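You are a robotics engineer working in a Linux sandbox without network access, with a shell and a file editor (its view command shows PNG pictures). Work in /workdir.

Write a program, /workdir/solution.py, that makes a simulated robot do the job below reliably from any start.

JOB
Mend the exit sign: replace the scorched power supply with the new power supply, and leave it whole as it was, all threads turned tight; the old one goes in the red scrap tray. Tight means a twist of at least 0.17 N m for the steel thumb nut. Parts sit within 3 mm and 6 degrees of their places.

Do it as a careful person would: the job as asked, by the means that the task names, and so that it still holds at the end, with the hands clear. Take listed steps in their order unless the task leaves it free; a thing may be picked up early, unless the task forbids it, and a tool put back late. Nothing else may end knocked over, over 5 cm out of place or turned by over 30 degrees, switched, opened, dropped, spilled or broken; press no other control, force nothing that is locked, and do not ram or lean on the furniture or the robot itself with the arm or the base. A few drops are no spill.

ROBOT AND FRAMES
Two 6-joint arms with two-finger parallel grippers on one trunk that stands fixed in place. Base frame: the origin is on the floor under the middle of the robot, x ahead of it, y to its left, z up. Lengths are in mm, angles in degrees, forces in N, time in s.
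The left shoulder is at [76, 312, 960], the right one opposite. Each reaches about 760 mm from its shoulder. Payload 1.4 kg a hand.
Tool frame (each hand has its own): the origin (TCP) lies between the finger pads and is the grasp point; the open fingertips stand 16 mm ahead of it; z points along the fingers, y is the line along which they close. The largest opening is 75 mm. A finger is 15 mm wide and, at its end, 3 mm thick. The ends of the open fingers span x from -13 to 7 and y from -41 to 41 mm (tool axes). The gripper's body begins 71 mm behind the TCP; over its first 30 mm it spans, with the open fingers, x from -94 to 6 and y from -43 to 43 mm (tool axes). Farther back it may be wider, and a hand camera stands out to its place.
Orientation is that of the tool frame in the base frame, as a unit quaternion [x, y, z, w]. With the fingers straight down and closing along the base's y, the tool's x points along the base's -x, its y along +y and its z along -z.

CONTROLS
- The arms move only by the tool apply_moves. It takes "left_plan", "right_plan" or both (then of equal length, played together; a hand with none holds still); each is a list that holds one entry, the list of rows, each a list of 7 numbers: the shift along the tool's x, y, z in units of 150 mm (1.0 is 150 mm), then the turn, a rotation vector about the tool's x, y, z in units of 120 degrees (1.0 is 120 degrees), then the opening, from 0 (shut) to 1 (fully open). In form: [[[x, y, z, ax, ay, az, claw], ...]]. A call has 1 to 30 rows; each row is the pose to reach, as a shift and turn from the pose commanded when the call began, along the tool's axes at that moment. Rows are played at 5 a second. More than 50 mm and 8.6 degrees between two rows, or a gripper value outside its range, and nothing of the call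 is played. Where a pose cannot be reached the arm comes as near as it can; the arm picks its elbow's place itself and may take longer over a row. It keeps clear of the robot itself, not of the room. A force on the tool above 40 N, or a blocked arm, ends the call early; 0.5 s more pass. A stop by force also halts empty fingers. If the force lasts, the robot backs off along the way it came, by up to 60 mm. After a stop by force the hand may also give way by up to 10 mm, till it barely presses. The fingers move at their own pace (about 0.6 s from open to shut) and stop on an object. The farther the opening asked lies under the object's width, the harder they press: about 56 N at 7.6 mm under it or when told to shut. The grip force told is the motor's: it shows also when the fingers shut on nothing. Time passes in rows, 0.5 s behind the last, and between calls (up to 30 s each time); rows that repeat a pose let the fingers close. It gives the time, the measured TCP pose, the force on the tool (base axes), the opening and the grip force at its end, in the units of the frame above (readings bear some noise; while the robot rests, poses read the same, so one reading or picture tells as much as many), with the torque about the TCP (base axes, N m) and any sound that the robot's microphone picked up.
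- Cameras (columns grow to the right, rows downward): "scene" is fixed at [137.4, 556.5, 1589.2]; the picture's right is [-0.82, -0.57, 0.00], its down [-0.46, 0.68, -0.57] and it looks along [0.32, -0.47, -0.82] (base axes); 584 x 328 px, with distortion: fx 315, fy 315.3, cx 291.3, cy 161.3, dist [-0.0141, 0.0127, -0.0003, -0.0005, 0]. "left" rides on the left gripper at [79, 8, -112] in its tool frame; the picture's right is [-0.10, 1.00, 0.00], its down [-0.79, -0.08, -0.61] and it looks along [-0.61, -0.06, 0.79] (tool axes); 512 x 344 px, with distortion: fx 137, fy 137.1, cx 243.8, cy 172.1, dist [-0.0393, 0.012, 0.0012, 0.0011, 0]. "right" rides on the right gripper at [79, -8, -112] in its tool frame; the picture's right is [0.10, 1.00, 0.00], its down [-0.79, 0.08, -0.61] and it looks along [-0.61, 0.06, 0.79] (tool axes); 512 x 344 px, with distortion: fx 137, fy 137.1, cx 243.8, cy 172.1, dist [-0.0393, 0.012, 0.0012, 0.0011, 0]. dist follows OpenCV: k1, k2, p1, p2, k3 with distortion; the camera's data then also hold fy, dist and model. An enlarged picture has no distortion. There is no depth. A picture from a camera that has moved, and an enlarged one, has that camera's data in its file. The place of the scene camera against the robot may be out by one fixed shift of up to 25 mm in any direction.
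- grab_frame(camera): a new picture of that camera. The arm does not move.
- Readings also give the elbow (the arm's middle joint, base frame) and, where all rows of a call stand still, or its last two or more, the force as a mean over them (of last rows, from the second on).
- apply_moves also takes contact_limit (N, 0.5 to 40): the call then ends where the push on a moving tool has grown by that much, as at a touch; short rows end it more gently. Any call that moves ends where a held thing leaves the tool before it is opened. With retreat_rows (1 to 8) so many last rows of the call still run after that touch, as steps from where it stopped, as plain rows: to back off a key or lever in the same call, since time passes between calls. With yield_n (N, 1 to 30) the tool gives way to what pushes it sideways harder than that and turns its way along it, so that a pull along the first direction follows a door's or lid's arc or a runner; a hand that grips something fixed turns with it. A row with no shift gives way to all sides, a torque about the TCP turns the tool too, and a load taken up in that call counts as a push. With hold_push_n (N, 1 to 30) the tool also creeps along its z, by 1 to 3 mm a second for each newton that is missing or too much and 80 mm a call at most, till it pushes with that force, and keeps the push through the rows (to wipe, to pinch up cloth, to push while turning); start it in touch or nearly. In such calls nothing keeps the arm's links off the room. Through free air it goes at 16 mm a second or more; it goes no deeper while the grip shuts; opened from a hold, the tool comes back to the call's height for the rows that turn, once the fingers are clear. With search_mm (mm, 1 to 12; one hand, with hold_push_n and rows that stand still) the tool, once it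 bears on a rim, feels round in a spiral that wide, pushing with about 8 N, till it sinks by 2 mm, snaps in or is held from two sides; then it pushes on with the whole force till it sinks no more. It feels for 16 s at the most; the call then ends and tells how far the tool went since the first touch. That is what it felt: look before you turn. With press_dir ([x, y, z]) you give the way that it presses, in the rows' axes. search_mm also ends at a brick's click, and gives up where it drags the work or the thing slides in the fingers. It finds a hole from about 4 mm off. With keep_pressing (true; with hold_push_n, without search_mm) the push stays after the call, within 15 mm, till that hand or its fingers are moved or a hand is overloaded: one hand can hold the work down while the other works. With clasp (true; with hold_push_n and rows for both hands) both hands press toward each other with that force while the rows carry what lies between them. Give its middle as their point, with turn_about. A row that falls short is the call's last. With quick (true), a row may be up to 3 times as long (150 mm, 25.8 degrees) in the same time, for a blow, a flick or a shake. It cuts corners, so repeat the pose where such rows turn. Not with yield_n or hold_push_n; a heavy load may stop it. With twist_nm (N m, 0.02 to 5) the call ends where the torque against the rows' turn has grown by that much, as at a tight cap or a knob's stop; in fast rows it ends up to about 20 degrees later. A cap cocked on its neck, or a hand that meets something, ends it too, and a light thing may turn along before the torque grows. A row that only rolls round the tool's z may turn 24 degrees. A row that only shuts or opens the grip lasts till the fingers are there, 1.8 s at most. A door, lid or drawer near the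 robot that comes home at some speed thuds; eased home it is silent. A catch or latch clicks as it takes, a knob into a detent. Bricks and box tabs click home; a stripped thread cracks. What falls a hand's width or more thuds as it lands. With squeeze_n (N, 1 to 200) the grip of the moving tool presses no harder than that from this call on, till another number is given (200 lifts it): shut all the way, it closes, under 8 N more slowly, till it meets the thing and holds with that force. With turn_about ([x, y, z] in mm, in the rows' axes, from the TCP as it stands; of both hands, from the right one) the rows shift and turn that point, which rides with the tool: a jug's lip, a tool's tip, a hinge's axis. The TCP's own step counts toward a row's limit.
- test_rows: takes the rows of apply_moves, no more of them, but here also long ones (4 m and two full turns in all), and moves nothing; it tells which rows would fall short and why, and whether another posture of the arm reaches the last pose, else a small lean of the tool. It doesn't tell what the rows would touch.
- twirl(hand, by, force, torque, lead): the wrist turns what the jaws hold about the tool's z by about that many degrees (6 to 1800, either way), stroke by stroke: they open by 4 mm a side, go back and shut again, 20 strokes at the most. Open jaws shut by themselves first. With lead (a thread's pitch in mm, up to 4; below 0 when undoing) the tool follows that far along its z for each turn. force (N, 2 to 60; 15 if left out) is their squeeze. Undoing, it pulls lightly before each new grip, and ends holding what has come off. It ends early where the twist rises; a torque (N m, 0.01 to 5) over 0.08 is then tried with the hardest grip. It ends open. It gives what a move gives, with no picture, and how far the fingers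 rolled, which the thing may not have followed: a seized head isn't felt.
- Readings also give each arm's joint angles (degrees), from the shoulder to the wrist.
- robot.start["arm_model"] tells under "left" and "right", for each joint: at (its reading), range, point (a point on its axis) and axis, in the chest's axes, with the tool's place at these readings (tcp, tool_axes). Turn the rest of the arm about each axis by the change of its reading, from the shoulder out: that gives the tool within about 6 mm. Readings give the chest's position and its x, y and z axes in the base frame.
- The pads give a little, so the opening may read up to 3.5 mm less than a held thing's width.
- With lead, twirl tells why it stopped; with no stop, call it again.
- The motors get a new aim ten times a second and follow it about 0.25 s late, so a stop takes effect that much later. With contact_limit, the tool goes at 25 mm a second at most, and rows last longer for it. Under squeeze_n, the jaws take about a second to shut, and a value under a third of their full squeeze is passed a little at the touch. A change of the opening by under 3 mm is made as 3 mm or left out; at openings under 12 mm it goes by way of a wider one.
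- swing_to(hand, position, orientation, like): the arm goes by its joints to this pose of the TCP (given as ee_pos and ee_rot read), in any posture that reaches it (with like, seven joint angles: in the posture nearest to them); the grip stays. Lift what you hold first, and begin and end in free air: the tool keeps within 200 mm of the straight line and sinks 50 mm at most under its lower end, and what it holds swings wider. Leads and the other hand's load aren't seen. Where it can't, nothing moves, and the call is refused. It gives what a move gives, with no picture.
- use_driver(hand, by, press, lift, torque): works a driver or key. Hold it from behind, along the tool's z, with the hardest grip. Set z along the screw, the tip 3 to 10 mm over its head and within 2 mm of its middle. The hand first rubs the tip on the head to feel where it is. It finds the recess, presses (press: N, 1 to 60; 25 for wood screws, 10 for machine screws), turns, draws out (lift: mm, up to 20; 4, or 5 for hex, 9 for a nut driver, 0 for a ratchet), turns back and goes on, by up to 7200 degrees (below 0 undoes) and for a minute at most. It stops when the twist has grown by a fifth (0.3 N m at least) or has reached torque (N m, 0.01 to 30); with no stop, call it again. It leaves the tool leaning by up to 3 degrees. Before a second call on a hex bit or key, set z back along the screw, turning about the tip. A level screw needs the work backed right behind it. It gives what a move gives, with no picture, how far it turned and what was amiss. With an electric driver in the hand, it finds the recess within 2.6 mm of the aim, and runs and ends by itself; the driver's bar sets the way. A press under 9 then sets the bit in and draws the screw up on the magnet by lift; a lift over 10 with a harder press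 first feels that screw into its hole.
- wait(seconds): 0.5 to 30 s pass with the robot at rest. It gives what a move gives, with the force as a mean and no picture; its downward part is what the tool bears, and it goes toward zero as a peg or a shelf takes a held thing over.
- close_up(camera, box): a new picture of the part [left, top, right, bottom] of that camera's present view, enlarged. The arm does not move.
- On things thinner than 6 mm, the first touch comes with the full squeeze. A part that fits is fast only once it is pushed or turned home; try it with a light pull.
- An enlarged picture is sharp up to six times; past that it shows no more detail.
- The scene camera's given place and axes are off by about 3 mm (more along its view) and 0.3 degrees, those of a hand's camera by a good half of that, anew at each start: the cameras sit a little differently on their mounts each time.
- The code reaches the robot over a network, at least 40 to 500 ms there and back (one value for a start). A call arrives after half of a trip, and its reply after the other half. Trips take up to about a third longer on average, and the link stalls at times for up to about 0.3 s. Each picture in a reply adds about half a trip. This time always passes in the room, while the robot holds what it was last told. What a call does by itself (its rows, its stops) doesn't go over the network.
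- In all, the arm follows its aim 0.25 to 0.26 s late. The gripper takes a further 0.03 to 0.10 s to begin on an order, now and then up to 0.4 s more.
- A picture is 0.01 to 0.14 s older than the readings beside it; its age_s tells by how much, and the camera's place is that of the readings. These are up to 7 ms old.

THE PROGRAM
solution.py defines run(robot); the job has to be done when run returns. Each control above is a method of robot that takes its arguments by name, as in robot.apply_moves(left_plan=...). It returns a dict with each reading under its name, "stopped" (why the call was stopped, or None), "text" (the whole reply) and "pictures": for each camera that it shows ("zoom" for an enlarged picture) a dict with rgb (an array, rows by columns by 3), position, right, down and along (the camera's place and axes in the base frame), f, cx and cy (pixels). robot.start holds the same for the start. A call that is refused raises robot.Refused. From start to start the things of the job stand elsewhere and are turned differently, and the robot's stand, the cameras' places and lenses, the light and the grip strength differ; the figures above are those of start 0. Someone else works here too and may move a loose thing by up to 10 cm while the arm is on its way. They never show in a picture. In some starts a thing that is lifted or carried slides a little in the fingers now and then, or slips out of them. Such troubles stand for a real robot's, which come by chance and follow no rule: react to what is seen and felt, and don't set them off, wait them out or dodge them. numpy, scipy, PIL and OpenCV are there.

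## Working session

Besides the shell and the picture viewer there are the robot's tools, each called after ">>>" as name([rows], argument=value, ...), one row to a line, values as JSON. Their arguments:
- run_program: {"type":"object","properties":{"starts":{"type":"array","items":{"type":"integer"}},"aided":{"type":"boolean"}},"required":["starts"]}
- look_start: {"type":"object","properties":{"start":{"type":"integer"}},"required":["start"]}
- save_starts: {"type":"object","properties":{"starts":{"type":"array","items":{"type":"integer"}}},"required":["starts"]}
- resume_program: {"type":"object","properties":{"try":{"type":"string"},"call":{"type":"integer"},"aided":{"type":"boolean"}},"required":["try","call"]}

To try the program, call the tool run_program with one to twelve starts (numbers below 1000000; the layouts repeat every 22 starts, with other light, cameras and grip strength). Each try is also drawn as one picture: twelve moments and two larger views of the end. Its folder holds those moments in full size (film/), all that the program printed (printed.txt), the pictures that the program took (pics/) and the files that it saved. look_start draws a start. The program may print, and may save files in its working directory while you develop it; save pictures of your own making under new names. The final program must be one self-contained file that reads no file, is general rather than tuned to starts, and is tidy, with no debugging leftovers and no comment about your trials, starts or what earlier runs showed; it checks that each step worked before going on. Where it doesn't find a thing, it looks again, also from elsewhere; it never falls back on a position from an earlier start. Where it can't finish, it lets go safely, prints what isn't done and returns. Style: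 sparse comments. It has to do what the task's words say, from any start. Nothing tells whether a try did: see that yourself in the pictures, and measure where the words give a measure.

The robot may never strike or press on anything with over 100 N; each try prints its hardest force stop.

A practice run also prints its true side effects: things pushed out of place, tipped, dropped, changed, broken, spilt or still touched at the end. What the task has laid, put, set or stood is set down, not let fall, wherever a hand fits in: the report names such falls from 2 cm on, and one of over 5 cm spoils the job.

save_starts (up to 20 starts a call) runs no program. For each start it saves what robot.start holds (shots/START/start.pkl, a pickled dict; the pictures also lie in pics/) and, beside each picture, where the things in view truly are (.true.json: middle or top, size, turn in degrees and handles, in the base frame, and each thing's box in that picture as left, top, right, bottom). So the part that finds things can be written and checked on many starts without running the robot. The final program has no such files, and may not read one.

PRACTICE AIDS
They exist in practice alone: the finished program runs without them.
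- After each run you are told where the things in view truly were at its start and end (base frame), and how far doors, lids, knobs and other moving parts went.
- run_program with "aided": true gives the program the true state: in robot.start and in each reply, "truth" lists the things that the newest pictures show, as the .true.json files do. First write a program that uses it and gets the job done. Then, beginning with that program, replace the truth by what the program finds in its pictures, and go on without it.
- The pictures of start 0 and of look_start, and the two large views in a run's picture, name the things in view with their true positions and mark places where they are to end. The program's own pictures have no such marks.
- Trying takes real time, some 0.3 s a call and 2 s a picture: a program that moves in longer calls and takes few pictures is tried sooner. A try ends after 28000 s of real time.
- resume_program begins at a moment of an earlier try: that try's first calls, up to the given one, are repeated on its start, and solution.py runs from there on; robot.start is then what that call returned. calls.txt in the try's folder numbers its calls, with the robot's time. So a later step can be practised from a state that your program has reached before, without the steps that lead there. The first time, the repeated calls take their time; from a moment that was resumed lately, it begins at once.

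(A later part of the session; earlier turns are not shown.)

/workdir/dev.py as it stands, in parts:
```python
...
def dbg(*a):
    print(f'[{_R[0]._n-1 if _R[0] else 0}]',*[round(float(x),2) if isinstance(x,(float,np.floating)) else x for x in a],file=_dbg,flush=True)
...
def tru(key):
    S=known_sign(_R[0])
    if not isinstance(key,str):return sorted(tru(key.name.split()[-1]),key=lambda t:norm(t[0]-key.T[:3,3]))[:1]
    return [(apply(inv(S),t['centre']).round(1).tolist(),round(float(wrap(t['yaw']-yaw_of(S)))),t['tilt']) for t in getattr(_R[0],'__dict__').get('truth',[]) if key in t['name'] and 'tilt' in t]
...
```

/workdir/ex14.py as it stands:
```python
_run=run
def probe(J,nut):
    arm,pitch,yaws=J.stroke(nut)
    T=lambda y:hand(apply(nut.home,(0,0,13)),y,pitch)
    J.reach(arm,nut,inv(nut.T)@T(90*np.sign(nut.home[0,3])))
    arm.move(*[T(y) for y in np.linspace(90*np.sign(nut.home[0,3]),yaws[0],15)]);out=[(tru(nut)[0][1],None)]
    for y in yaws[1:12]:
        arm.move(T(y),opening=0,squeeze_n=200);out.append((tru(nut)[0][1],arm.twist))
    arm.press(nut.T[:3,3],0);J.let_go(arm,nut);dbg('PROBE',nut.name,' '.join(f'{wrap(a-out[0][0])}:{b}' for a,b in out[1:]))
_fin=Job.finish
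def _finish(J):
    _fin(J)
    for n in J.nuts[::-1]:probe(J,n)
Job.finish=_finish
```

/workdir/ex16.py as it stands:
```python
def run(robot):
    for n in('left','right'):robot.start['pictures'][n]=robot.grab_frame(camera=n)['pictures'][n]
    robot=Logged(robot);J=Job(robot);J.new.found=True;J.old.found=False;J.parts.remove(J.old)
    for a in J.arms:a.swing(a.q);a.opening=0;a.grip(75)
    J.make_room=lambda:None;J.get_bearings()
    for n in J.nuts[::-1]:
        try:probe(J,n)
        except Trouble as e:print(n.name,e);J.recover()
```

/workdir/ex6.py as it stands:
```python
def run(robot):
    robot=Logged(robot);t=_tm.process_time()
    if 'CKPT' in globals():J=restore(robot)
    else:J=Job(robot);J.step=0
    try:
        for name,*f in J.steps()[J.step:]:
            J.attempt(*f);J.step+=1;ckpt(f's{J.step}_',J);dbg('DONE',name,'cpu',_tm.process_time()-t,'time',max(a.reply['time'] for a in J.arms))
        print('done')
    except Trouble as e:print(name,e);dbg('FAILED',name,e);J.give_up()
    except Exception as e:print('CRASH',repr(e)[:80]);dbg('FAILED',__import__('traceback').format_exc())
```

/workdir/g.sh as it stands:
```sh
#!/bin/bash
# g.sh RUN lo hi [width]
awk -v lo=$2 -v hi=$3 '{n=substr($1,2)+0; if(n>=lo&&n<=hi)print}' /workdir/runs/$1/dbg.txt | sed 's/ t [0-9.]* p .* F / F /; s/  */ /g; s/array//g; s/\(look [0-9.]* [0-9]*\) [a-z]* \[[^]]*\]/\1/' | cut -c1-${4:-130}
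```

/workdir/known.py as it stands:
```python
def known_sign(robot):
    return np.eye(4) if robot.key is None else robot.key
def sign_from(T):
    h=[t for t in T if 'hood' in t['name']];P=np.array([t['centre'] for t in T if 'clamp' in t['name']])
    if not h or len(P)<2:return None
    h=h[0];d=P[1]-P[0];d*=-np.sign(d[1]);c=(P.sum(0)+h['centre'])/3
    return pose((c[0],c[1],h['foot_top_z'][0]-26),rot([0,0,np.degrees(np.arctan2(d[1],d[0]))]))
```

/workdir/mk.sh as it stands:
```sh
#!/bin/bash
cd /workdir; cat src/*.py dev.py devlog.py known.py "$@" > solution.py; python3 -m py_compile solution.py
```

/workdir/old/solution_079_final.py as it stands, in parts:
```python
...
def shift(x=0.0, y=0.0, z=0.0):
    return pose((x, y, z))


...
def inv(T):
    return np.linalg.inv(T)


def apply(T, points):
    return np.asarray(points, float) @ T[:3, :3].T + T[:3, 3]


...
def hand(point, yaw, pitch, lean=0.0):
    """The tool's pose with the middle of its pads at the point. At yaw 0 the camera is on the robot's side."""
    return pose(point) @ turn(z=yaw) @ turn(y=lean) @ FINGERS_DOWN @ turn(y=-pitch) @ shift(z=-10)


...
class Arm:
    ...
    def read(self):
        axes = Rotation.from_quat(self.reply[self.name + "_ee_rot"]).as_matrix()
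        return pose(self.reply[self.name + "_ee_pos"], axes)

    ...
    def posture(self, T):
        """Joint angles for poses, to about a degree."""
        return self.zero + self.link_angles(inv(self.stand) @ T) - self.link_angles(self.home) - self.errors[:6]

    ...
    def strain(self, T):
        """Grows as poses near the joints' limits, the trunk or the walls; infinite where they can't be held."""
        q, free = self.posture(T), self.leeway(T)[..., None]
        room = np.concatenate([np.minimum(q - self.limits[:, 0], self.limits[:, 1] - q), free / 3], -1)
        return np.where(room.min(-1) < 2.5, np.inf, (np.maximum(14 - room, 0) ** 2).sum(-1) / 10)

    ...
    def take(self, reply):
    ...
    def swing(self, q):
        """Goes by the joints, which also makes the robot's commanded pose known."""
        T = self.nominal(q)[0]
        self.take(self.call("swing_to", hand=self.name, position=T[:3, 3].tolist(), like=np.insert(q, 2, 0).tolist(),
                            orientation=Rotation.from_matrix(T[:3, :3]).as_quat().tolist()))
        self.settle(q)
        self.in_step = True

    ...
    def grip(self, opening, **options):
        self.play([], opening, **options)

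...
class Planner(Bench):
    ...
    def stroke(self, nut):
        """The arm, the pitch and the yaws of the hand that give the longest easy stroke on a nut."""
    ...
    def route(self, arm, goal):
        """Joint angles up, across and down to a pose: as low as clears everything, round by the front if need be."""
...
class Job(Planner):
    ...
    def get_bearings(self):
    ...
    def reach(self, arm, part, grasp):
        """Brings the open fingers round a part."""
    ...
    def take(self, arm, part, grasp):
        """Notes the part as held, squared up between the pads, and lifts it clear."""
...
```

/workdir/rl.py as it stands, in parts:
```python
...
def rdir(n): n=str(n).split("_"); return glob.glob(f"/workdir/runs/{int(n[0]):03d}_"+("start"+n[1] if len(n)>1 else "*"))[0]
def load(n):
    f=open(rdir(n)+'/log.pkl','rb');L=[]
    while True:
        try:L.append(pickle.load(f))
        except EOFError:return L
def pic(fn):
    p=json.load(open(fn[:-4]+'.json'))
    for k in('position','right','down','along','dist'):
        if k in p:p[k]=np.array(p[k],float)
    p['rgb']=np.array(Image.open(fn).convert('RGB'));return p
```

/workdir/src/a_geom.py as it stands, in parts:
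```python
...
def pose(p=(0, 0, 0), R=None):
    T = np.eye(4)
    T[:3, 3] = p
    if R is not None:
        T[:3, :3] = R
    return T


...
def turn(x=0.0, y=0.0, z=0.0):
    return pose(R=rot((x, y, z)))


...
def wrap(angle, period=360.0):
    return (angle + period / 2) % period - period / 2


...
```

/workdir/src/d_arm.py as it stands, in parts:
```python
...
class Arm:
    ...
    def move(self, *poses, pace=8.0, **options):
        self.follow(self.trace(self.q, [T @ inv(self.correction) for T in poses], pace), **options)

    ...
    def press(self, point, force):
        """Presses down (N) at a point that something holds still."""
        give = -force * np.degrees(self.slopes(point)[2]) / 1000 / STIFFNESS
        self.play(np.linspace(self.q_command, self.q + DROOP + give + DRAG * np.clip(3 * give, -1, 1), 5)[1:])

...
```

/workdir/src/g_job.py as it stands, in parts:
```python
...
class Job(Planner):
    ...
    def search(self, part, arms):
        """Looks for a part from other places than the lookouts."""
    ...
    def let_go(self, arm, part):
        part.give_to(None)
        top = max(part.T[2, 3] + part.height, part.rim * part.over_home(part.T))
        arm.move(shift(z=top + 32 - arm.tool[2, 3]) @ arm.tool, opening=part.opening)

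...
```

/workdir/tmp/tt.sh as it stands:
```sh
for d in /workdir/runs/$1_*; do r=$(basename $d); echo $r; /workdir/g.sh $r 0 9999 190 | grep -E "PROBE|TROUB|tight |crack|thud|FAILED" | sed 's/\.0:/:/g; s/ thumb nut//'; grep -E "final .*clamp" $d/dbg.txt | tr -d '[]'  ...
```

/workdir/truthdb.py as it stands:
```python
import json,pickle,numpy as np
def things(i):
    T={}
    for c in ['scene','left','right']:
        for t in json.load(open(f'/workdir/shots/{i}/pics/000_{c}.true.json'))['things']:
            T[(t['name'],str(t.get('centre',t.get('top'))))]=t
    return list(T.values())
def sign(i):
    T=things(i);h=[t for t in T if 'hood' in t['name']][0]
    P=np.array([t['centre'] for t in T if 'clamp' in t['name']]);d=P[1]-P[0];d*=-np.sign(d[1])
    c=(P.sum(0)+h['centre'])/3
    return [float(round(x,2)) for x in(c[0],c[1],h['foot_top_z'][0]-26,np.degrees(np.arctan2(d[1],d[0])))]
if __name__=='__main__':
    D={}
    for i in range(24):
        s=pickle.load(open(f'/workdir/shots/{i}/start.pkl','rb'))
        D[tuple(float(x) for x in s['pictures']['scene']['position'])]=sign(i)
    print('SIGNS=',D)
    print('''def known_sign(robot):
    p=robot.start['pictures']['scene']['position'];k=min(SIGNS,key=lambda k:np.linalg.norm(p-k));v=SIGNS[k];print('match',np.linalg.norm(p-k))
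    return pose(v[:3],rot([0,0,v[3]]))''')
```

View /workdir/tmp/m1.png

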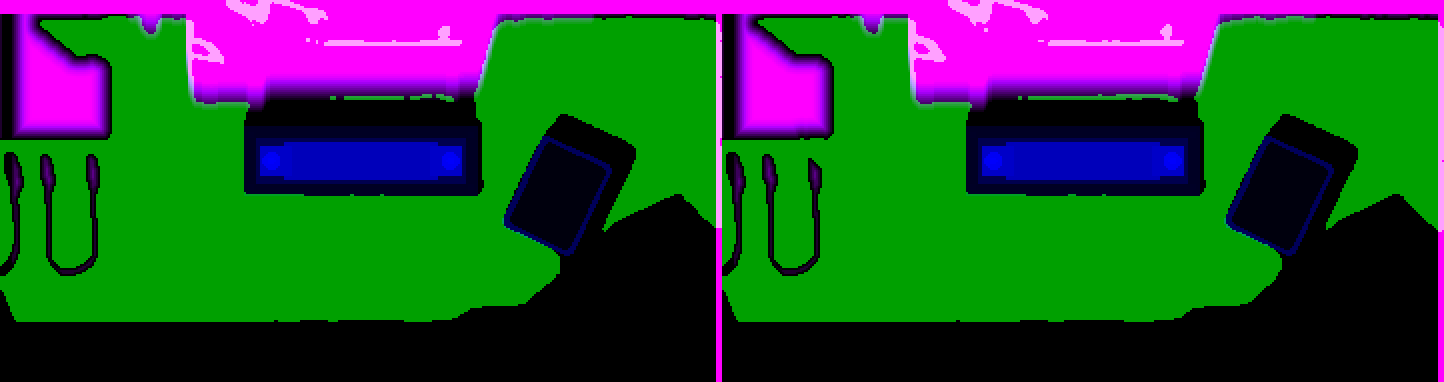

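```bash
cd /workdir && cat tmp/off.py | head -20; cat rl.py; ls runs/084_start521747/pics | grep png | head -30 | tr '\n' ' '; ls runs/084_start521747/pics | wc -l
```

```text
import sys,time;sys.path.insert(0,'/workdir')
from truthdb import *;from dv import *
def dbg(*a):print(*a)
def snap(*a,**k):pass
for f in sorted(glob.glob('/workdir/src/*.py')):exec(open(f).read())
class FakeRobot:
    Refused=KeyError
    def __init__(s,i):s.start=pickle.load(open(f'/workdir/shots/{i}/start.pkl','rb'))
def signT(i):
    s=sign(i);return pose(s[:3],rot([0,0,s[3]]))
PLAIN=BENCH[:1]
import pickle,numpy as np,glob,json
from PIL import Image
from scipy.spatial.transform import Rotation as Rot
np.set_printoptions(precision=2,suppress=True,linewidth=200)
def rdir(n): n=str(n).split("_"); return glob.glob(f"/workdir/runs/{int(n[0]):03d}_"+("start"+n[1] if len(n)>1 else "*"))[0]
def load(n):
    f=open(rdir(n)+'/log.pkl','rb');L=[]
    while True:
        try:L.append(pickle.load(f))
        except EOFError:return L
def pic(fn):
    p=json.load(open(fn[:-4]+'.json'))
    for k in('position','right','down','along','dist'):
        if k in p:p[k]=np.array(p[k],float)
    p['rgb']=np.array(Image.open(fn).convert('RGB'));return p
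484_zoom.png 485_left.png 486_right.png 493_zoom.png 494_zoom.png 495_zoom.png 496_zoom.png 497_zoom.png 498_zoom.png 499_zoom.png 500_zoom.png 503_zoom.png 504_zoom.png 505_zoom.png 506_zoom.png 507_zoom.png 508_zoom.png 510_zoom.png 512_zoom.png 533_zoom.png 534_zoom.png 535_zoom.png 536_zoom.png 46
```

```bash
cd /workdir && cat > tmp/rp.py <<'E'
import sys;sys.path.insert(0,'/workdir')
from rl import *
exec(open('/workdir/old/solution_079_final.py').read())
r='84_521747';L=load(r);P=sorted(glob.glob(rdir(r)+'/pics/*.png'))
Z=[p for p in P if 'zoom' in p];Z=Z[len(Z)-sum(l[1]=='close_up' for l in L):]
class Replay:
    Refused=KeyError
    def __init__(s):
        s.start=dict(L[0][3]);s.start['pictures']={n:pic([p for p in P if n in p.split('/')[-1]][-1]) for n in('left','right')};s.n=0;s.z=0
    def __getattr__(s,name):
        def call(**kw):
            s.n+=1;assert L[s.n][1]==name,(s.n,name,L[s.n][1]);d=dict(L[s.n][3])
            if name=='close_up':d['pictures']={'zoom':pic(Z[s.z])};s.z+=1
            return d
        return call
J=Job(Replay());J.new.found=True;J.old.found=False;J.parts.remove(J.old)
for a in J.arms:a.swing(a.q);a.opening=0;a.grip(75)
J.make_room=lambda:None;J.get_bearings()
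nut=J.nuts[1];arm,pitch,yaws=J.stroke(nut);J.reach(arm,nut,inv(nut.T)@hand(apply(nut.home,(0,0,13)),90,pitch))
arm.take(L[41][3]);nut=J.nuts[0];arm,pitch,yaws=J.stroke(nut);print(arm.name,pitch,yaws)
for y in(-90,yaws[0]):
    goal=shift(z=30)@hand(apply(nut.home,(0,0,13)),y,pitch)
    try:J.route(arm,goal);print(y,'ok',arm.strain(goal))
    except Trouble as e:print(y,e,arm.strain(goal),arm.posture(goal))
E
cd tmp/w && python3 ../rp.py
```

```text
right 30 [-14  -7   0   7  14  21  28  35  42  49  56  63  70  77  84  91  98 105 112 119]
-90 the right hand's way is blocked inf [ 16.54  77.23  13.92 116.57 103.64 152.21]
-14 ok 0.13324452461809544
```

```bash
cd /workdir && sed -i 's/90\*np.sign(nut.home\[0,3\])/np.clip(90*np.sign(nut.home[0,3]),yaws[0],yaws[-1])/g' ex14.py && ./mk.sh ex6.py ex14.py ex16.py
```

```text
(no output)
```

>>> resume_program(try="081_start521747", call=428, aided=true)

```text
start 521747: the program ran to its end; ended at 1335 s after 61 calls; force stops 0; side effects: none; picture: runs/088_start521747/film.png
truly, at the start (base frame, mm): green sign hood middle [474.0, -270.0, 786.0], turned -133.0 degrees; black end clamp middle [562.0, -177.0, 789.0], turned -133.0 degrees; black end clamp middle [386.0, -363.0, 789.0], turned 47.0 degrees; new power supply middle [495.0, -63.0, 754.0], turned -11.0 degrees; steel thumb nut middle [566.0, -172.0, 817.0], turned -133.0 degrees; steel thumb nut middle [382.0, -367.0, 817.0], turned -133.0 degrees; scrap tray top [234.0, -449.0, 746.0], turned -159.0 degrees; red scrap tray middle [234.0, -449.0, 757.0], turned -159.0 degrees; exit sign leaflet middle [606.0, -336.0, 891.0], turned -131.0 degrees
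truly, at the end (base frame, mm): green sign hood middle [474.0, -270.0, 786.0], turned -133.0 degrees; black end clamp middle [562.0, -178.0, 789.0], turned -133.0 degrees; black end clamp middle [385.0, -363.0, 789.0], turned 47.0 degrees; steel thumb nut middle [566.0, -172.0, 817.0], turned 176.0 degrees; steel thumb nut middle [382.0, -367.0, 817.0], turned -64.0 degrees; scorched power supply middle [229.0, -449.0, 758.0], turned -129.0 degrees; scrap tray top [234.0, -449.0, 746.0], turned -159.0 degrees; exit sign leaflet middle [606.0, -336.0, 891.0], turned -131.0 degrees; blue barrel plug middle [724.0, 44.0, 749.0], turned -133.0 degrees; blue plug lead middle [684.0, 127.0, 745.0]; blue barrel plug middle [770.0, 92.0, 749.0], turned -133.0 degrees; red barrel plug middle [803.0, 127.0, 749.0], turned -133.0 degrees; red scrap tray middle [234.0, -449.0, 757.0], turned -159.0 degrees; red plug lead middle [763.0, 211.0, 745.0]
```

>>> resume_program(try="081_start430965", call=460, aided=true)

```text
start 430965: the program ran to its end; ended at 1506 s after 64 calls; force stops 0; side effects: none; picture: runs/089_start430965/film.png
truly, at the start (base frame, mm): green sign hood middle [506.0, 103.0, 794.0], turned -84.0 degrees; black end clamp middle [494.0, 231.0, 796.0], turned -84.0 degrees; black end clamp middle [518.0, -24.0, 796.0], turned 96.0 degrees; new power supply middle [348.0, 182.0, 762.0], turned -141.0 degrees; steel thumb nut middle [493.0, 237.0, 824.0], turned -84.0 degrees; steel thumb nut middle [519.0, -30.0, 824.0], turned -84.0 degrees; scrap tray top [591.0, -170.0, 754.0], turned -81.0 degrees; blue plug lead middle [345.0, 522.0, 753.0]; blue barrel plug middle [434.0, 498.0, 757.0], turned -84.0 degrees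; red plug lead middle [334.0, 637.0, 753.0]; blue barrel plug middle [428.0, 563.0, 757.0], turned -84.0 degrees; red barrel plug middle [423.0, 612.0, 757.0], turned -84.0 degrees; red barrel plug middle [417.0, 678.0, 757.0], turned -84.0 degrees; red scrap tray middle [591.0, -170.0, 765.0], turned -81.0 degrees
truly, at the end (base frame, mm): green sign hood middle [506.0, 103.0, 794.0], turned -84.0 degrees; black end clamp middle [493.0, 230.0, 796.0], turned -85.0 degrees; black end clamp middle [518.0, -25.0, 796.0], turned 96.0 degrees; steel thumb nut middle [493.0, 237.0, 824.0], turned -144.0 degrees; steel thumb nut middle [519.0, -30.0, 824.0], turned -35.0 degrees; scorched power supply middle [591.0, -170.0, 766.0], turned 69.0 degrees; scrap tray top [591.0, -170.0, 754.0], turned -81.0 degrees; exit sign leaflet middle [646.0, 220.0, 899.0], turned -86.0 degrees; blue barrel plug middle [434.0, 498.0, 757.0], turned -84.0 degrees; blue plug lead middle [345.0, 522.0, 753.0]; blue barrel plug middle [428.0, 563.0, 757.0], turned -84.0 degrees; red barrel plug middle [423.0, 612.0, 757.0], turned -84.0 degrees; red scrap tray middle [591.0, -170.0, 765.0], turned -81.0 degrees; red plug lead middle [334.0, 637.0, 753.0]
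```

>>> resume_program(try="081_start312581", call=401, aided=true)

```text
start 312581: the program ran to its end; ended at 1511 s after 62 calls; force stops 0; side effects: none; picture: runs/090_start312581/film.png
truly, at the start (base frame, mm): green sign hood middle [508.0, -51.0, 783.0], turned -92.0 degrees; black end clamp middle [512.0, 77.0, 785.0], turned -92.0 degrees; black end clamp middle [504.0, -179.0, 785.0], turned 88.0 degrees; new power supply middle [570.0, 222.0, 751.0], turned 94.0 degrees; steel thumb nut middle [512.0, 83.0, 813.0], turned -92.0 degrees; steel thumb nut middle [504.0, -185.0, 813.0], turned -92.0 degrees; scrap tray top [406.0, -346.0, 743.0], turned -120.0 degrees; blue plug lead middle [401.0, 385.0, 742.0]; red plug lead middle [404.0, 500.0, 742.0]; red scrap tray middle [406.0, -346.0, 754.0], turned -120.0 degrees; blue barrel plug middle [489.0, 415.0, 746.0], turned -92.0 degrees; red barrel plug middle [490.0, 464.0, 746.0], turned -92.0 degrees; blue barrel plug middle [487.0, 349.0, 746.0], turned -92.0 degrees; red barrel plug middle [492.0, 530.0, 746.0], turned -92.0 degrees; exit sign leaflet middle [632.0, -57.0, 888.0], turned -91.0 degrees
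truly, at the end (base frame, mm): green sign hood middle [508.0, -52.0, 783.0], turned -92.0 degrees; black end clamp middle [511.0, 77.0, 785.0], turned -92.0 degrees; black end clamp middle [503.0, -180.0, 785.0], turned 88.0 degrees; steel thumb nut middle [512.0, 83.0, 813.0], turned -151.0 degrees; steel thumb nut middle [504.0, -185.0, 813.0], turned -73.0 degrees; scorched power supply middle [405.0, -347.0, 755.0], turned -105.0 degrees; scrap tray top [406.0, -346.0, 743.0], turned -120.0 degrees; exit sign leaflet middle [632.0, -57.0, 888.0], turned -91.0 degrees; blue barrel plug middle [487.0, 349.0, 746.0], turned -92.0 degrees; red scrap tray middle [406.0, -346.0, 754.0], turned -120.0 degrees; blue plug lead middle [401.0, 385.0, 742.0]; blue barrel plug middle [489.0, 415.0, 746.0], turned -92.0 degrees; red barrel plug middle [490.0, 464.0, 746.0], turned -92.0 degrees; red plug lead middle [404.0, 500.0, 742.0]
```

>>> resume_program(try="080_start665299", call=467, aided=true)

```text
start 665299: the program ran to its end; ended at 1334 s after 62 calls; force stops 0; side effects: none; picture: runs/091_start665299/film.png
truly, at the start (base frame, mm): green sign hood middle [457.0, -200.0, 778.0], turned -129.0 degrees; black end clamp middle [536.0, -99.0, 781.0], turned -129.0 degrees; black end clamp middle [377.0, -300.0, 781.0], turned 51.0 degrees; new power supply middle [394.0, -146.0, 746.0], turned -121.0 degrees; steel thumb nut middle [540.0, -95.0, 809.0], turned -129.0 degrees; steel thumb nut middle [373.0, -304.0, 809.0], turned -129.0 degrees; scrap tray top [211.0, -407.0, 738.0], turned -153.0 degrees; red scrap tray middle [211.0, -407.0, 749.0], turned -153.0 degrees; exit sign leaflet middle [546.0, -321.0, 883.0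], turned -127.0 degrees; blue plug lead middle [632.0, 214.0, 737.0]
truly, at the end (base frame, mm): green sign hood middle [457.0, -200.0, 778.0], turned -129.0 degrees; black end clamp middle [536.0, -100.0, 781.0], turned -129.0 degrees; black end clamp middle [376.0, -300.0, 781.0], turned 51.0 degrees; steel thumb nut middle [540.0, -95.0, 809.0], turned 151.0 degrees; steel thumb nut middle [373.0, -304.0, 809.0], turned -103.0 degrees; scorched power supply middle [216.0, -415.0, 750.0], turned -123.0 degrees; scrap tray top [211.0, -407.0, 738.0], turned -153.0 degrees; exit sign leaflet middle [546.0, -321.0, 883.0], turned -127.0 degrees; blue barrel plug middle [680.0, 134.0, 741.0], turned -129.0 degrees; blue plug lead middle [632.0, 214.0, 737.0]; blue barrel plug middle [721.0, 185.0, 741.0], turned -129.0 degrees; red barrel plug middle [751.0, 223.0, 741.0], turned -129.0 degrees; red plug lead middle [704.0, 304.0, 737.0]
```

>>> resume_program(try="080_start576809", call=451, aided=true)

```text
start 576809: the program ran to its end; ended at 1450 s after 69 calls; force stops 0; side effects: none; picture: runs/092_start576809/film.png
truly, at the start (base frame, mm): green sign hood middle [490.0, -260.0, 790.0], turned -131.0 degrees; black end clamp middle [574.0, -163.0, 792.0], turned -131.0 degrees; black end clamp middle [407.0, -357.0, 792.0], turned 49.0 degrees; new power supply middle [403.0, -126.0, 758.0], turned 169.0 degrees; steel thumb nut middle [578.0, -159.0, 820.0], turned -131.0 degrees; steel thumb nut middle [403.0, -362.0, 820.0], turned -131.0 degrees; scrap tray top [224.0, -408.0, 750.0], turned -112.0 degrees; red scrap tray middle [224.0, -408.0, 761.0], turned -112.0 degrees; exit sign leaflet middle [635.0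, -309.0, 895.0], turned -129.0 degrees
truly, at the end (base frame, mm): green sign hood middle [490.0, -260.0, 790.0], turned -131.0 degrees; black end clamp middle [573.0, -164.0, 792.0], turned -131.0 degrees; black end clamp middle [406.0, -358.0, 792.0], turned 49.0 degrees; steel thumb nut middle [578.0, -159.0, 821.0], turned -40.0 degrees; steel thumb nut middle [403.0, -362.0, 820.0], turned -105.0 degrees; scorched power supply middle [221.0, -407.0, 762.0], turned -127.0 degrees; scrap tray top [224.0, -407.0, 750.0], turned -112.0 degrees; exit sign leaflet middle [635.0, -309.0, 895.0], turned -129.0 degrees; blue barrel plug middle [726.0, 64.0, 753.0], turned -131.0 degrees; blue plug lead middle [681.0, 146.0, 749.0]; blue barrel plug middle [769.0, 114.0, 753.0], turned -131.0 degrees; red barrel plug middle [801.0, 151.0, 753.0], turned -131.0 degrees; red scrap tray middle [224.0, -407.0, 761.0], turned -112.0 degrees
```

>>> resume_program(try="081_start132482", call=407, aided=true)

```text
start 132482: the program ran to its end; ended at 1296 s after 62 calls; force stops 0; side effects: none; picture: runs/093_start132482/film.png
truly, at the start (base frame, mm): green sign hood middle [531.0, 41.0, 789.0], turned -97.0 degrees; black end clamp middle [546.0, 168.0, 791.0], turned -97.0 degrees; black end clamp middle [516.0, -86.0, 791.0], turned 83.0 degrees; new power supply middle [428.0, 175.0, 757.0], turned -29.0 degrees; steel thumb nut middle [546.0, 174.0, 819.0], turned -97.0 degrees; steel thumb nut middle [516.0, -92.0, 819.0], turned -97.0 degrees; scrap tray top [406.0, -204.0, 749.0], turned -125.0 degrees; red scrap tray middle [406.0, -204.0, 760.0], turned -125.0 degrees; blue plug lead middle [461.0, 484.0, 748.0];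 red plug lead middle [474.0, 599.0, 748.0]; blue barrel plug middle [543.0, 442.0, 752.0], turned -97.0 degrees; blue barrel plug middle [551.0, 507.0, 752.0], turned -97.0 degrees; red barrel plug middle [556.0, 556.0, 752.0], turned -97.0 degrees; exit sign leaflet middle [670.0, -63.0, 894.0], turned -98.0 degrees; red barrel plug middle [564.0, 621.0, 752.0], turned -97.0 degrees
truly, at the end (base frame, mm): green sign hood middle [531.0, 41.0, 789.0], turned -96.0 degrees; black end clamp middle [545.0, 169.0, 791.0], turned -96.0 degrees; black end clamp middle [516.0, -87.0, 791.0], turned 83.0 degrees; steel thumb nut middle [546.0, 174.0, 819.0], turned -179.0 degrees; steel thumb nut middle [516.0, -92.0, 819.0], turned 58.0 degrees; scorched power supply middle [404.0, -203.0, 761.0], turned -111.0 degrees; scrap tray top [406.0, -204.0, 749.0], turned -125.0 degrees; exit sign leaflet middle [670.0, -63.0, 894.0], turned -98.0 degrees; blue barrel plug middle [543.0, 442.0, 752.0], turned -97.0 degrees; red scrap tray middle [406.0, -204.0, 760.0], turned -125.0 degrees; blue plug lead middle [461.0, 484.0, 748.0]; blue barrel plug middle [551.0, 507.0, 752.0], turned -97.0 degrees; red barrel plug middle [556.0, 556.0, 752.0], turned -97.0 degrees; red plug lead middle [474.0, 599.0, 748.0]
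```

>>> resume_program(try="081_start47004", call=415, aided=true)

```text
start 47004: the program ran to its end; ended at 1287 s after 62 calls; force stops 0; side effects: none; picture: runs/094_start47004/film.png
truly, at the start (base frame, mm): green sign hood middle [469.0, 80.0, 782.0], turned -86.0 degrees; black end clamp middle [459.0, 207.0, 785.0], turned -86.0 degrees; black end clamp middle [478.0, -48.0, 785.0], turned 94.0 degrees; new power supply middle [377.0, 120.0, 750.0], turned -75.0 degrees; steel thumb nut middle [458.0, 213.0, 813.0], turned -86.0 degrees; steel thumb nut middle [479.0, -54.0, 813.0], turned -86.0 degrees; scrap tray top [462.0, -233.0, 742.0], turned -110.0 degrees; blue plug lead middle [316.0, 502.0, 742.0]; red scrap tray middle [462.0, -233.0, 753.0], turned -110.0 degrees; blue barrel plug middle [405.0, 476.0, 745.0], turned -86.0 degrees; blue barrel plug middle [400.0, 541.0, 745.0], turned -86.0 degrees; red plug lead middle [307.0, 617.0, 742.0]; red barrel plug middle [396.0, 590.0, 745.0], turned -86.0 degrees; red barrel plug middle [391.0, 656.0, 745.0], turned -86.0 degrees; exit sign leaflet middle [614.0, 84.0, 888.0], turned -84.0 degrees
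truly, at the end (base frame, mm): green sign hood middle [469.0, 80.0, 782.0], turned -86.0 degrees; black end clamp middle [458.0, 208.0, 785.0], turned -86.0 degrees; black end clamp middle [478.0, -49.0, 785.0], turned 94.0 degrees; steel thumb nut middle [458.0, 213.0, 813.0], turned -16.0 degrees; steel thumb nut middle [479.0, -54.0, 813.0], turned -22.0 degrees; scorched power supply middle [459.0, -233.0, 754.0], turned -125.0 degrees; scrap tray top [462.0, -233.0, 742.0], turned -110.0 degrees; exit sign leaflet middle [614.0, 84.0, 888.0], turned -84.0 degrees; blue barrel plug middle [405.0, 476.0, 745.0], turned -86.0 degrees; red scrap tray middle [462.0, -233.0, 753.0], turned -110.0 degrees; blue plug lead middle [316.0, 502.0, 742.0]; blue barrel plug middle [400.0, 541.0, 745.0], turned -86.0 degrees; red barrel plug middle [396.0, 590.0, 745.0], turned -86.0 degrees; red plug lead middle [307.0, 617.0, 742.0]
```

```bash
cd /workdir && cp old/solution_079_final.py solution.py; grep PROBE runs/08[89]_*/dbg.txt runs/09*/dbg.txt | sed 's/\.0:/:/g; s/runs.//; s/.dbg.txt.*PROBE//; s/ thumb nut//'; cmp solution.py runs/081_start74651/solution.py && echo final restored
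```

```text
088_start521747 right 5:-0.34 12:-0.36 19:-0.21 28:-0.1 38:-0.05 45:-0.05 53:-0.06 60:-0.08 67:-0.03 74:-0.04 81:-0.03
088_start521747 left 2:-0.43 8:-0.34 16:-0.24 24:-0.1 32:-0.03 39:-0.08 47:-0.04 53:-0.07 61:-0.08 68:-0.06 75:-0.08
089_start430965 right 0:-0.03 0:0.01 2:-0.4 8:-0.3 16:-0.23 23:-0.14 32:-0.04 39:-0.08 46:-0.07 53:-0.05 60:-0.1
089_start430965 left 6:-0.13 12:-0.14 20:-0.05 28:-0.06 34:-0.08 41:-0.07 48:-0.02 56:-0.04 63:-0.04 70:-0.04 77:-0.12
090_start312581 right 1:-0.18 1:-0.04 1:-0.2 4:-0.42 11:-0.42 19:-0.25 27:-0.11 35:-0.03 42:-0.05 49:-0.05 56:-0.08
090_start312581 left 0:-0.29 1:-0.07 1:0.06 1:-0.23 5:-0.43 12:-0.25 20:-0.19 28:-0.1 35:-0.1 42:-0.08 50:-0.06
091_start665299 right 1:-0.28 1:-0.11 1:-0.09 4:-0.41 11:-0.3 18:-0.2 27:-0.07 34:-0.08 41:-0.09 48:-0.1 55:-0.09
091_start665299 left 1:-0.38 1:-0.24 1:-0.11 1:-0.03 2:-0.41 8:-0.49 16:-0.31 24:-0.21 32:-0.08 39:-0.06 46:-0.07
092_start576809 right 0:-0.46 1:-0.34 2:-0.27 2:-0.03 2:-0.19 5:-0.48 12:-0.38 20:-0.25 28:-0.18 36:-0.1 43:-0.04
092_start576809 left 4:-0.55 11:-0.26 19:-0.12 26:-0.09 33:-0.08 40:-0.09 47:-0.06 54:-0.1 62:-0.1 68:-0.1 76:-0.07
093_start132482 right 1:-0.06 4:-0.38 11:-0.35 18:-0.25 26:-0.14 34:-0.09 41:-0.05 48:-0.08 55:-0.07 62:-0.05 70:-0.08
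093_start132482 left 0:-0.08 4:-0.33 11:-0.31 19:-0.2 26:-0.12 34:-0.04 41:-0.1 48:-0.06 55:-0.07 63:-0.05 70:-0.05
094_start47004 right 0:-0.33 1:-0.2 1:0.0 1:-0.2 6:-0.38 13:-0.26 21:-0.18 29:-0.02 36:-0.07 43:-0.08 50:-0.05
094_start47004 left 0:0.0 1:-0.42 9:-0.4 16:-0.23 23:-0.14 31:-0.05 38:0.0 45:-0.07 53:-0.01 60:-0.04 67:-0.06
final restored
```

```bash
cd /workdir; cat > ex17.py <<'E'
def probe(J,nut):
    if nut is J.nuts[1]:return
    arm,pitch,yaws=J.stroke(nut);o=np.clip(-90,yaws[0],yaws[-1])
    T=lambda y:pose(nut.home[:3,3])@turn(z=y)@hand((0,-1.5,13),0,pitch)
    J.reach(arm,nut,inv(nut.T)@T(o));y0=tru(nut)[0][1]
    for ys in(np.arange(2.5,41,2.5),np.arange(37.5,-21,-2.5),np.arange(-17.5,30,2.5)):
        out=[]
        for y in ys:arm.move(T(o+y),opening=0,squeeze_n=200);out.append((tru(nut)[0][1],arm.twist))
        dbg('PROBE',' '.join(f'{wrap(a-y0)}:{b}' for a,b in out))
    arm.press(nut.T[:3,3],0);J.let_go(arm,nut)
E
./mk.sh ex6.py ex16.py ex17.py; awk '$1>=385' runs/081_start430965/calls.txt | awk '{printf "%s:%.1f%s ", $1, $2-p, substr($4,1,1); p=$2}'
```

```text
385:1159.2c 386:2.8a 387:0.4c 388:5.4a 389:6.6a 390:6.1a 391:6.0a 392:5.9a 393:6.5a 394:6.1a 395:6.0a 396:6.1a 397:6.1a 398:6.0a 399:6.1a 400:6.1a 401:6.2a 402:6.1a 403:6.0a 404:6.1a 405:6.1a 406:6.0a 407:6.1a 408:5.9a 409:6.1a 410:5.9a 411:2.4a 412:1.9a 413:1.8a 414:1.9a 415:1.8a 416:1.8a 417:2.1a 418:6.0a 419:2.5a 420:1.8a 421:1.9a 422:1.8a 423:1.8a 424:1.9a 425:1.8a 426:6.1a 427:2.5a 428:1.8a 429:1.9a 430:1.8a 431:1.8a 432:1.9a 433:1.8a 434:6.1a 435:2.4a 436:1.9a 437:1.8a 438:1.9a 439:1.8a 440:1.8a 441:2.1a 442:6.0a 443:2.7a 444:2.0a 445:2.1a 446:1.6a 447:2.2a 448:3.9a 449:0.3c 450:0.8c 451:0.7c 452:0.5c 453:0.5c 454:0.5c 455:0.5c 456:0.5c 457:0.5c 458:0.5c 459:0.6c 460:0.5c 
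```

>>> resume_program(try="081_start430965", call=460, aided=true)

```text
start 430965: the program ran to its end; ended at 1529 s after 93 calls; force stops 0; side effects: none; picture: runs/095_start430965/film.png
truly, at the start (base frame, mm): green sign hood middle [506.0, 103.0, 794.0], turned -84.0 degrees; black end clamp middle [494.0, 231.0, 796.0], turned -84.0 degrees; black end clamp middle [518.0, -24.0, 796.0], turned 96.0 degrees; new power supply middle [348.0, 182.0, 762.0], turned -141.0 degrees; steel thumb nut middle [493.0, 237.0, 824.0], turned -84.0 degrees; steel thumb nut middle [519.0, -30.0, 824.0], turned -84.0 degrees; scrap tray top [591.0, -170.0, 754.0], turned -81.0 degrees; blue plug lead middle [345.0, 522.0, 753.0]; blue barrel plug middle [434.0, 498.0, 757.0], turned -84.0 degrees; red plug lead middle [334.0, 637.0, 753.0]; blue barrel plug middle [428.0, 563.0, 757.0], turned -84.0 degrees; red barrel plug middle [423.0, 612.0, 757.0], turned -84.0 degrees; red barrel plug middle [417.0, 678.0, 757.0], turned -84.0 degrees; red scrap tray middle [591.0, -170.0, 765.0], turned -81.0 degrees
truly, at the end (base frame, mm): green sign hood middle [506.0, 103.0, 794.0], turned -84.0 degrees; black end clamp middle [493.0, 230.0, 796.0], turned -85.0 degrees; black end clamp middle [518.0, -25.0, 796.0], turned 96.0 degrees; steel thumb nut middle [493.0, 237.0, 824.0], turned -172.0 degrees; steel thumb nut middle [519.0, -30.0, 824.0], turned -95.0 degrees; scorched power supply middle [591.0, -170.0, 766.0], turned 69.0 degrees; scrap tray top [591.0, -170.0, 754.0], turned -81.0 degrees; exit sign leaflet middle [646.0, 220.0, 899.0], turned -86.0 degrees; blue barrel plug middle [434.0, 498.0, 757.0], turned -84.0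 degrees; blue plug lead middle [345.0, 522.0, 753.0]; blue barrel plug middle [428.0, 563.0, 757.0], turned -84.0 degrees; red barrel plug middle [423.0, 612.0, 757.0], turned -84.0 degrees; red scrap tray middle [591.0, -170.0, 765.0], turned -81.0 degrees; red plug lead middle [334.0, 637.0, 753.0]
```

```bash
cd /workdir && cp old/solution_079_final.py solution.py; grep -hE "PROBE|stroke" runs/095*/dbg.txt | sed 's/\.0:/:/g'
```

```text
[24] stroke -167.42 left 20 [-112   35]
[46] PROBE 0:-0.23 3:-0.26 5:-0.16 7:-0.15 10:-0.15 13:-0.15 15:-0.11 17:-0.06 20:-0.04 23:-0.05 25:-0.04 28:-0.09 30:-0.03 32:-0.07 35:0.0 37:-0.07
[70] PROBE 35:0.03 33:0.09 30:0.04 28:0.04 25:0.05 23:0.08 20:0.06 18:0.05 16:0.1 14:0.1 11:0.11 9:0.14 7:0.19 4:0.27 2:0.23 0:0.3 -2:0.38 -4:0.27 -4:0.34 -5:0.26 -5:0.21 -5:0.18 -5:0.2 -5:0.14
[89] PROBE -5:-0.28 -3:-0.29 0:-0.28 3:-0.17 5:-0.2 8:-0.15 11:-0.12 14:-0.09 17:-0.1 19:-0.1 22:-0.07 25:-0.11 27:-0.08 31:-0.05 34:-0.03 37:-0.02 39:-0.09 42:-0.04 48:-0.08
```

```bash
cd /workdir; ./mk.sh ex6.py ex14.py
```

```text
(no output)
```

>>> run_program(starts=[430965], aided=true)

```text
start 430965: the program ran to its end; ended at 1425 s after 464 calls; force stops 0; side effects: none; picture: runs/096_start430965/film.png
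truly, at the start (base frame, mm): green sign hood middle [506.0, 103.0, 794.0], turned -84.0 degrees; black end clamp middle [494.0, 231.0, 796.0], turned -84.0 degrees; black end clamp middle [518.0, -24.0, 796.0], turned 96.0 degrees; new power supply middle [348.0, 182.0, 762.0], turned -141.0 degrees; steel thumb nut middle [493.0, 237.0, 824.0], turned -84.0 degrees; steel thumb nut middle [519.0, -30.0, 824.0], turned -84.0 degrees; scrap tray top [591.0, -170.0, 754.0], turned -81.0 degrees; blue plug lead middle [345.0, 522.0, 753.0]; blue barrel plug middle [434.0, 498.0, 757.0], turned -84.0 degrees; red plug lead middle [334.0, 637.0, 753.0]; blue barrel plug middle [428.0, 563.0, 757.0], turned -84.0 degrees; red barrel plug middle [423.0, 612.0, 757.0], turned -84.0 degrees; red barrel plug middle [417.0, 678.0, 757.0], turned -84.0 degrees; red scrap tray middle [591.0, -170.0, 765.0], turned -81.0 degrees
truly, at the end (base frame, mm): green sign hood middle [506.0, 103.0, 794.0], turned -84.0 degrees; black end clamp middle [493.0, 231.0, 796.0], turned -84.0 degrees; black end clamp middle [518.0, -25.0, 796.0], turned 96.0 degrees; new power supply middle [506.0, 103.0, 783.0], turned -85.0 degrees; steel thumb nut middle [493.0, 237.0, 824.0], turned -144.0 degrees; steel thumb nut middle [519.0, -30.0, 824.0], turned -28.0 degrees; scorched power supply middle [590.0, -170.0, 766.0], turned 69.0 degrees; scrap tray top [591.0, -170.0, 754.0], turned -81.0 degrees; exit sign leaflet middle [646.0, 220.0, 899.0], turned -86.0 degrees; blue barrel plug middle [434.0, 498.0, 757.0], turned -84.0 degrees; blue plug lead middle [345.0, 522.0, 753.0]; blue barrel plug middle [428.0, 563.0, 757.0], turned -84.0 degrees; red barrel plug middle [423.0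, 612.0, 757.0], turned -84.0 degrees; red scrap tray middle [591.0, -170.0, 765.0], turned -81.0 degrees; red plug lead middle [334.0, 637.0, 753.0]
done
```

```bash
cd /workdir && cp old/solution_079_final.py solution.py; bash tmp/tt.sh 096; grep -E " stroke | tight " runs/096_start430965/dbg.txt | grep -B14 " tight " | cut -c1-150 | sed 's/  */ /g'
```

```text
096_start430965
[333] tight 0.28 [-0.01, 0.29, 0.49, 0.36, 0.04, 0.49] 45.2
[411] tight 0.28 [0.09, 0.06, 0.14, 0.46, 0.58, 0.35] 42.3
[445] PROBE right 1:-0.61 8:-0.37 15:-0.29 23:-0.16 31:-0.09 38:-0.01 46:-0.09 53:-0.06 60:-0.08 67:-0.05 74:-0.04
[464] PROBE left 4:-0.57 10:-0.41 19:-0.18 26:-0.17 35:-0.09 44:-0.09 52:-0.04 59:-0.08 66:-0.06 73:-0.09 80:-0.06
clamp 0.42 clamp 0. dev -4.22 1.34 lead -3.0 5.0
[318] stroke 22.3 -0.02 0.22 [-1.07 1.76 -0.54 0.79 0.15 0.61] [([134.0, 0.4, 75.0], 171, 0)]
[319] stroke 22.3 0.04 0.16 [-0.22 1.73 -0.63 0.98 -0.13 0.5 ] [([134.0, 0.4, 75.0], 150, 0)]
[320] stroke 22.3 0.04 0.1 [ 0.62 1.76 -0.58 0.92 -0.27 0.26] [([134.0, 0.4, 75.0], 129, 0)]
[321] stroke 22.3 0.04 0.07 [ 1.27 1.44 -0.51 0.96 -0.36 0.56] [([134.0, 0.4, 74.0], 115, 0)]
[323] stroke 22.3 0.05 0.01 [-2.26 0.2 1.61 0.65 0.88 0.34] [([134.0, 0.4, 74.0], 99, 0)]
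[324] stroke 22.3 0.04 0.0 [-2.47 0.78 1.41 0.74 0.53 0.36] [([134.0, 0.4, 74.0], 78, 0)]
[325] stroke 22.3 0.02 0.0 [-1.92 1.25 1.51 1.07 0.54 0.11] [([134.0, 0.4, 74.0], 57, 0)]
[326] stroke 22.1 0.02 0.0 [-0.95 1.71 0.69 0.79 0.2 0.29] [([134.0, 0.4, 74.0], 37, 0)]
[327] stroke 22.1 -0.01 0.0 [-0.23 1.98 0.58 0.87 0.07 0.04] [([134.0, 0.4, 74.0], 16, 0)]
[328] stroke 22.3 0.29 0.0 [ 0.54 1.41 0.52 0.57 -0.31 1.38] [([134.0, 0.4, 74.0], -2, 0)]
[329] stroke 22.6 0.49 0.0 [ 0.96 1.15 0.82 0.31 -1.04 2.39] [([134.0, 0.4, 74.0], -13, 0)]
[331] stroke 23.8 0.36 0.0 [-3.07 0.25 1.38 1.47 0.81 2.25] [([134.0, 0.4, 74.0], -16, 0)]
[332] stroke 22.8 0.04 0.0 [-1.81 0.01 0.99 0.83 0.57 0.05] [([134.0, 0.4, 74.0], -17, 0)]
[333] stroke 23.5 0.49 0.0 [-1.82 1.69 0.75 1.65 -0.09 3.07] [([134.0, 0.4, 74.0], -17, 0)]
[333] tight 0.28 [-0.01, 0.29, 0.49, 0.36, 0.04, 0.49] 45.2
--
[396] stroke 23.3 0.04 0.48 [-0.9 0.78 -0.11 0.05 0.16 0.34] [([-134.3, -0.4, 75.0], 75, 0)]
[397] stroke 23.3 0.0 0.43 [-0.64 0.6 -0.18 -0.16 0.24 0.15] [([-134.3, -0.4, 75.0], 54, 0)]
[398] stroke 23.3 0.02 0.37 [-0.45 0.68 -0.31 -0.05 0.24 0.22] [([-134.3, -0.4, 75.0], 34, 0)]
[399] stroke 22.6 0.01 0.31 [-0.77 0.58 -0.1 0.06 0.26 0.22] [([-134.3, -0.4, 75.0], 20, 0)]
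[400] stroke 22.3 0.05 0.25 [ 0.08 -0.56 -0.27 -0.19 0.17 -0.01] [([-134.3, -0.4, 74.0], -1, 0)]
[402] stroke 23.5 0.01 0.19 [-0.93 0.26 0.43 0.29 0.23 0.46] [([-134.3, -0.4, 74.0], -21, 0)]
[403] stroke 23.5 0.08 0.13 [-1.31 0.24 0.62 0.24 0.11 0.08] [([-134.3, -0.4, 74.0], -42, 0)]
[404] stroke 23.5 0.02 0.08 [-0.77 -0.14 -0.35 -0.07 0.24 0.2 ] [([-134.3, -0.4, 74.0], -62, 0)]
[405] stroke 23.5 0.09 0.02 [-1.4 0.2 -0.56 -0.01 0.27 0.01] [([-134.3, -0.4, 74.0], -83, 0)]
[406] stroke 23.5 0.06 0.0 [-1.15 0.4 -0.72 0.09 0.28 0.27] [([-134.3, -0.4, 74.0], -103, 0)]
[407] stroke 22.3 0.14 0.0 [-1.08 0.27 -0.62 -0.19 0.24 0.6 ] [([-134.3, -0.4, 74.0], -114, 0)]
[408] stroke 22.3 0.46 0.0 [ 0.95 -0.92 -0.63 -0.6 0.28 2.51] [([-134.3, -0.4, 74.0], -130, 0)]
[410] stroke 22.6 0.58 0.0 [-0.12 0.1 0.3 0.26 -0.44 3.78] [([-134.3, -0.4, 74.0], -137, 0)]
[411] stroke 23.8 0.35 0.0 [-0.68 -0.21 0.29 0.33 -0.2 2.06] [([-134.3, -0.4, 74.0], -139, 0)]
[411] tight 0.28 [0.09, 0.06, 0.14, 0.46, 0.58, 0.35] 42.3
```

```bash
cd /workdir && cat > tmp/tw.py <<'E'
import sys,re,glob,numpy as np
for d in sorted(sum([glob.glob(f'runs/{r}_*') for r in sys.argv[1:]],[])):
    cur=[]
    for l in open(d+'/dbg.txt'):
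        if 'DONE put on' in l:cur=[]
        m=re.search(r'stroke ([\d.]+) (-?[\d.]+) (-?[\d.]+) \[',l)
        if m:cur.append(float(m[2]))
        if ' tight ' in l:
            k=next(i for i,t in enumerate(cur) if t>=.2)
            print(d[5:],len(cur),'free max %.2f'%max(cur[:k]+[0]),'|',*[round(t*100) for t in cur[k:]]);cur=[]
E
python3 tmp/tw.py 073 074 078 096; python3 tmp/tw.py 057 058 051 048 | awk '{print $5}' | sort | uniq -c | tail -8
```

```text
073_start156 65 free max 0.10 | 43 22 27 28 -3 27 24 27 24 0 27 -3 35 23 13 32 -3 29 1 39 33 10 34 0 39
073_start156 38 free max 0.09 | 24 62 20 22 21
073_start853434 42 free max 0.14 | 33 43 37 7 51
073_start853434 40 free max 0.09 | 49 52 39
074_start138 46 free max 0.13 | 46 35 -2 50 4 36
074_start138 42 free max 0.12 | 44 49 14 48
074_start155 48 free max 0.11 | 50 36 35 0 48 4 47
074_start155 45 free max 0.14 | 42 31 28 53
074_start156382 49 free max 0.08 | 21 40 24 43 9 47 23 38 22 27
074_start156382 49 free max 0.13 | 44 25 21 39 28 15 28 14 40 8 45 -1 52 4 44
078_start138 45 free max 0.12 | 34 37 5 42 14 47
078_start138 40 free max 0.09 | 36 38 -2 37 5 39
078_start146 47 free max 0.10 | 28 34 27 -9 32 13 33 6 35 31
078_start146 46 free max 0.11 | 38 32 -2 39 -1 48
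078_start155 43 free max 0.11 | 38 43 17 35 30
078_start155 46 free max 0.09 | 35 -1 54 2 17 48
078_start156382 44 free max 0.10 | 31 44 15 42 23
078_start156382 36 free max 0.18 | 41 43 13 45
096_start430965 43 free max 0.11 | 29 49 36 4 49
096_start430965 41 free max 0.14 | 46 58 35
      4 0.12
      6 0.13
      3 0.14
      2 0.15
      3 0.16
      1 0.17
      3 0.18
      5 0.19
```

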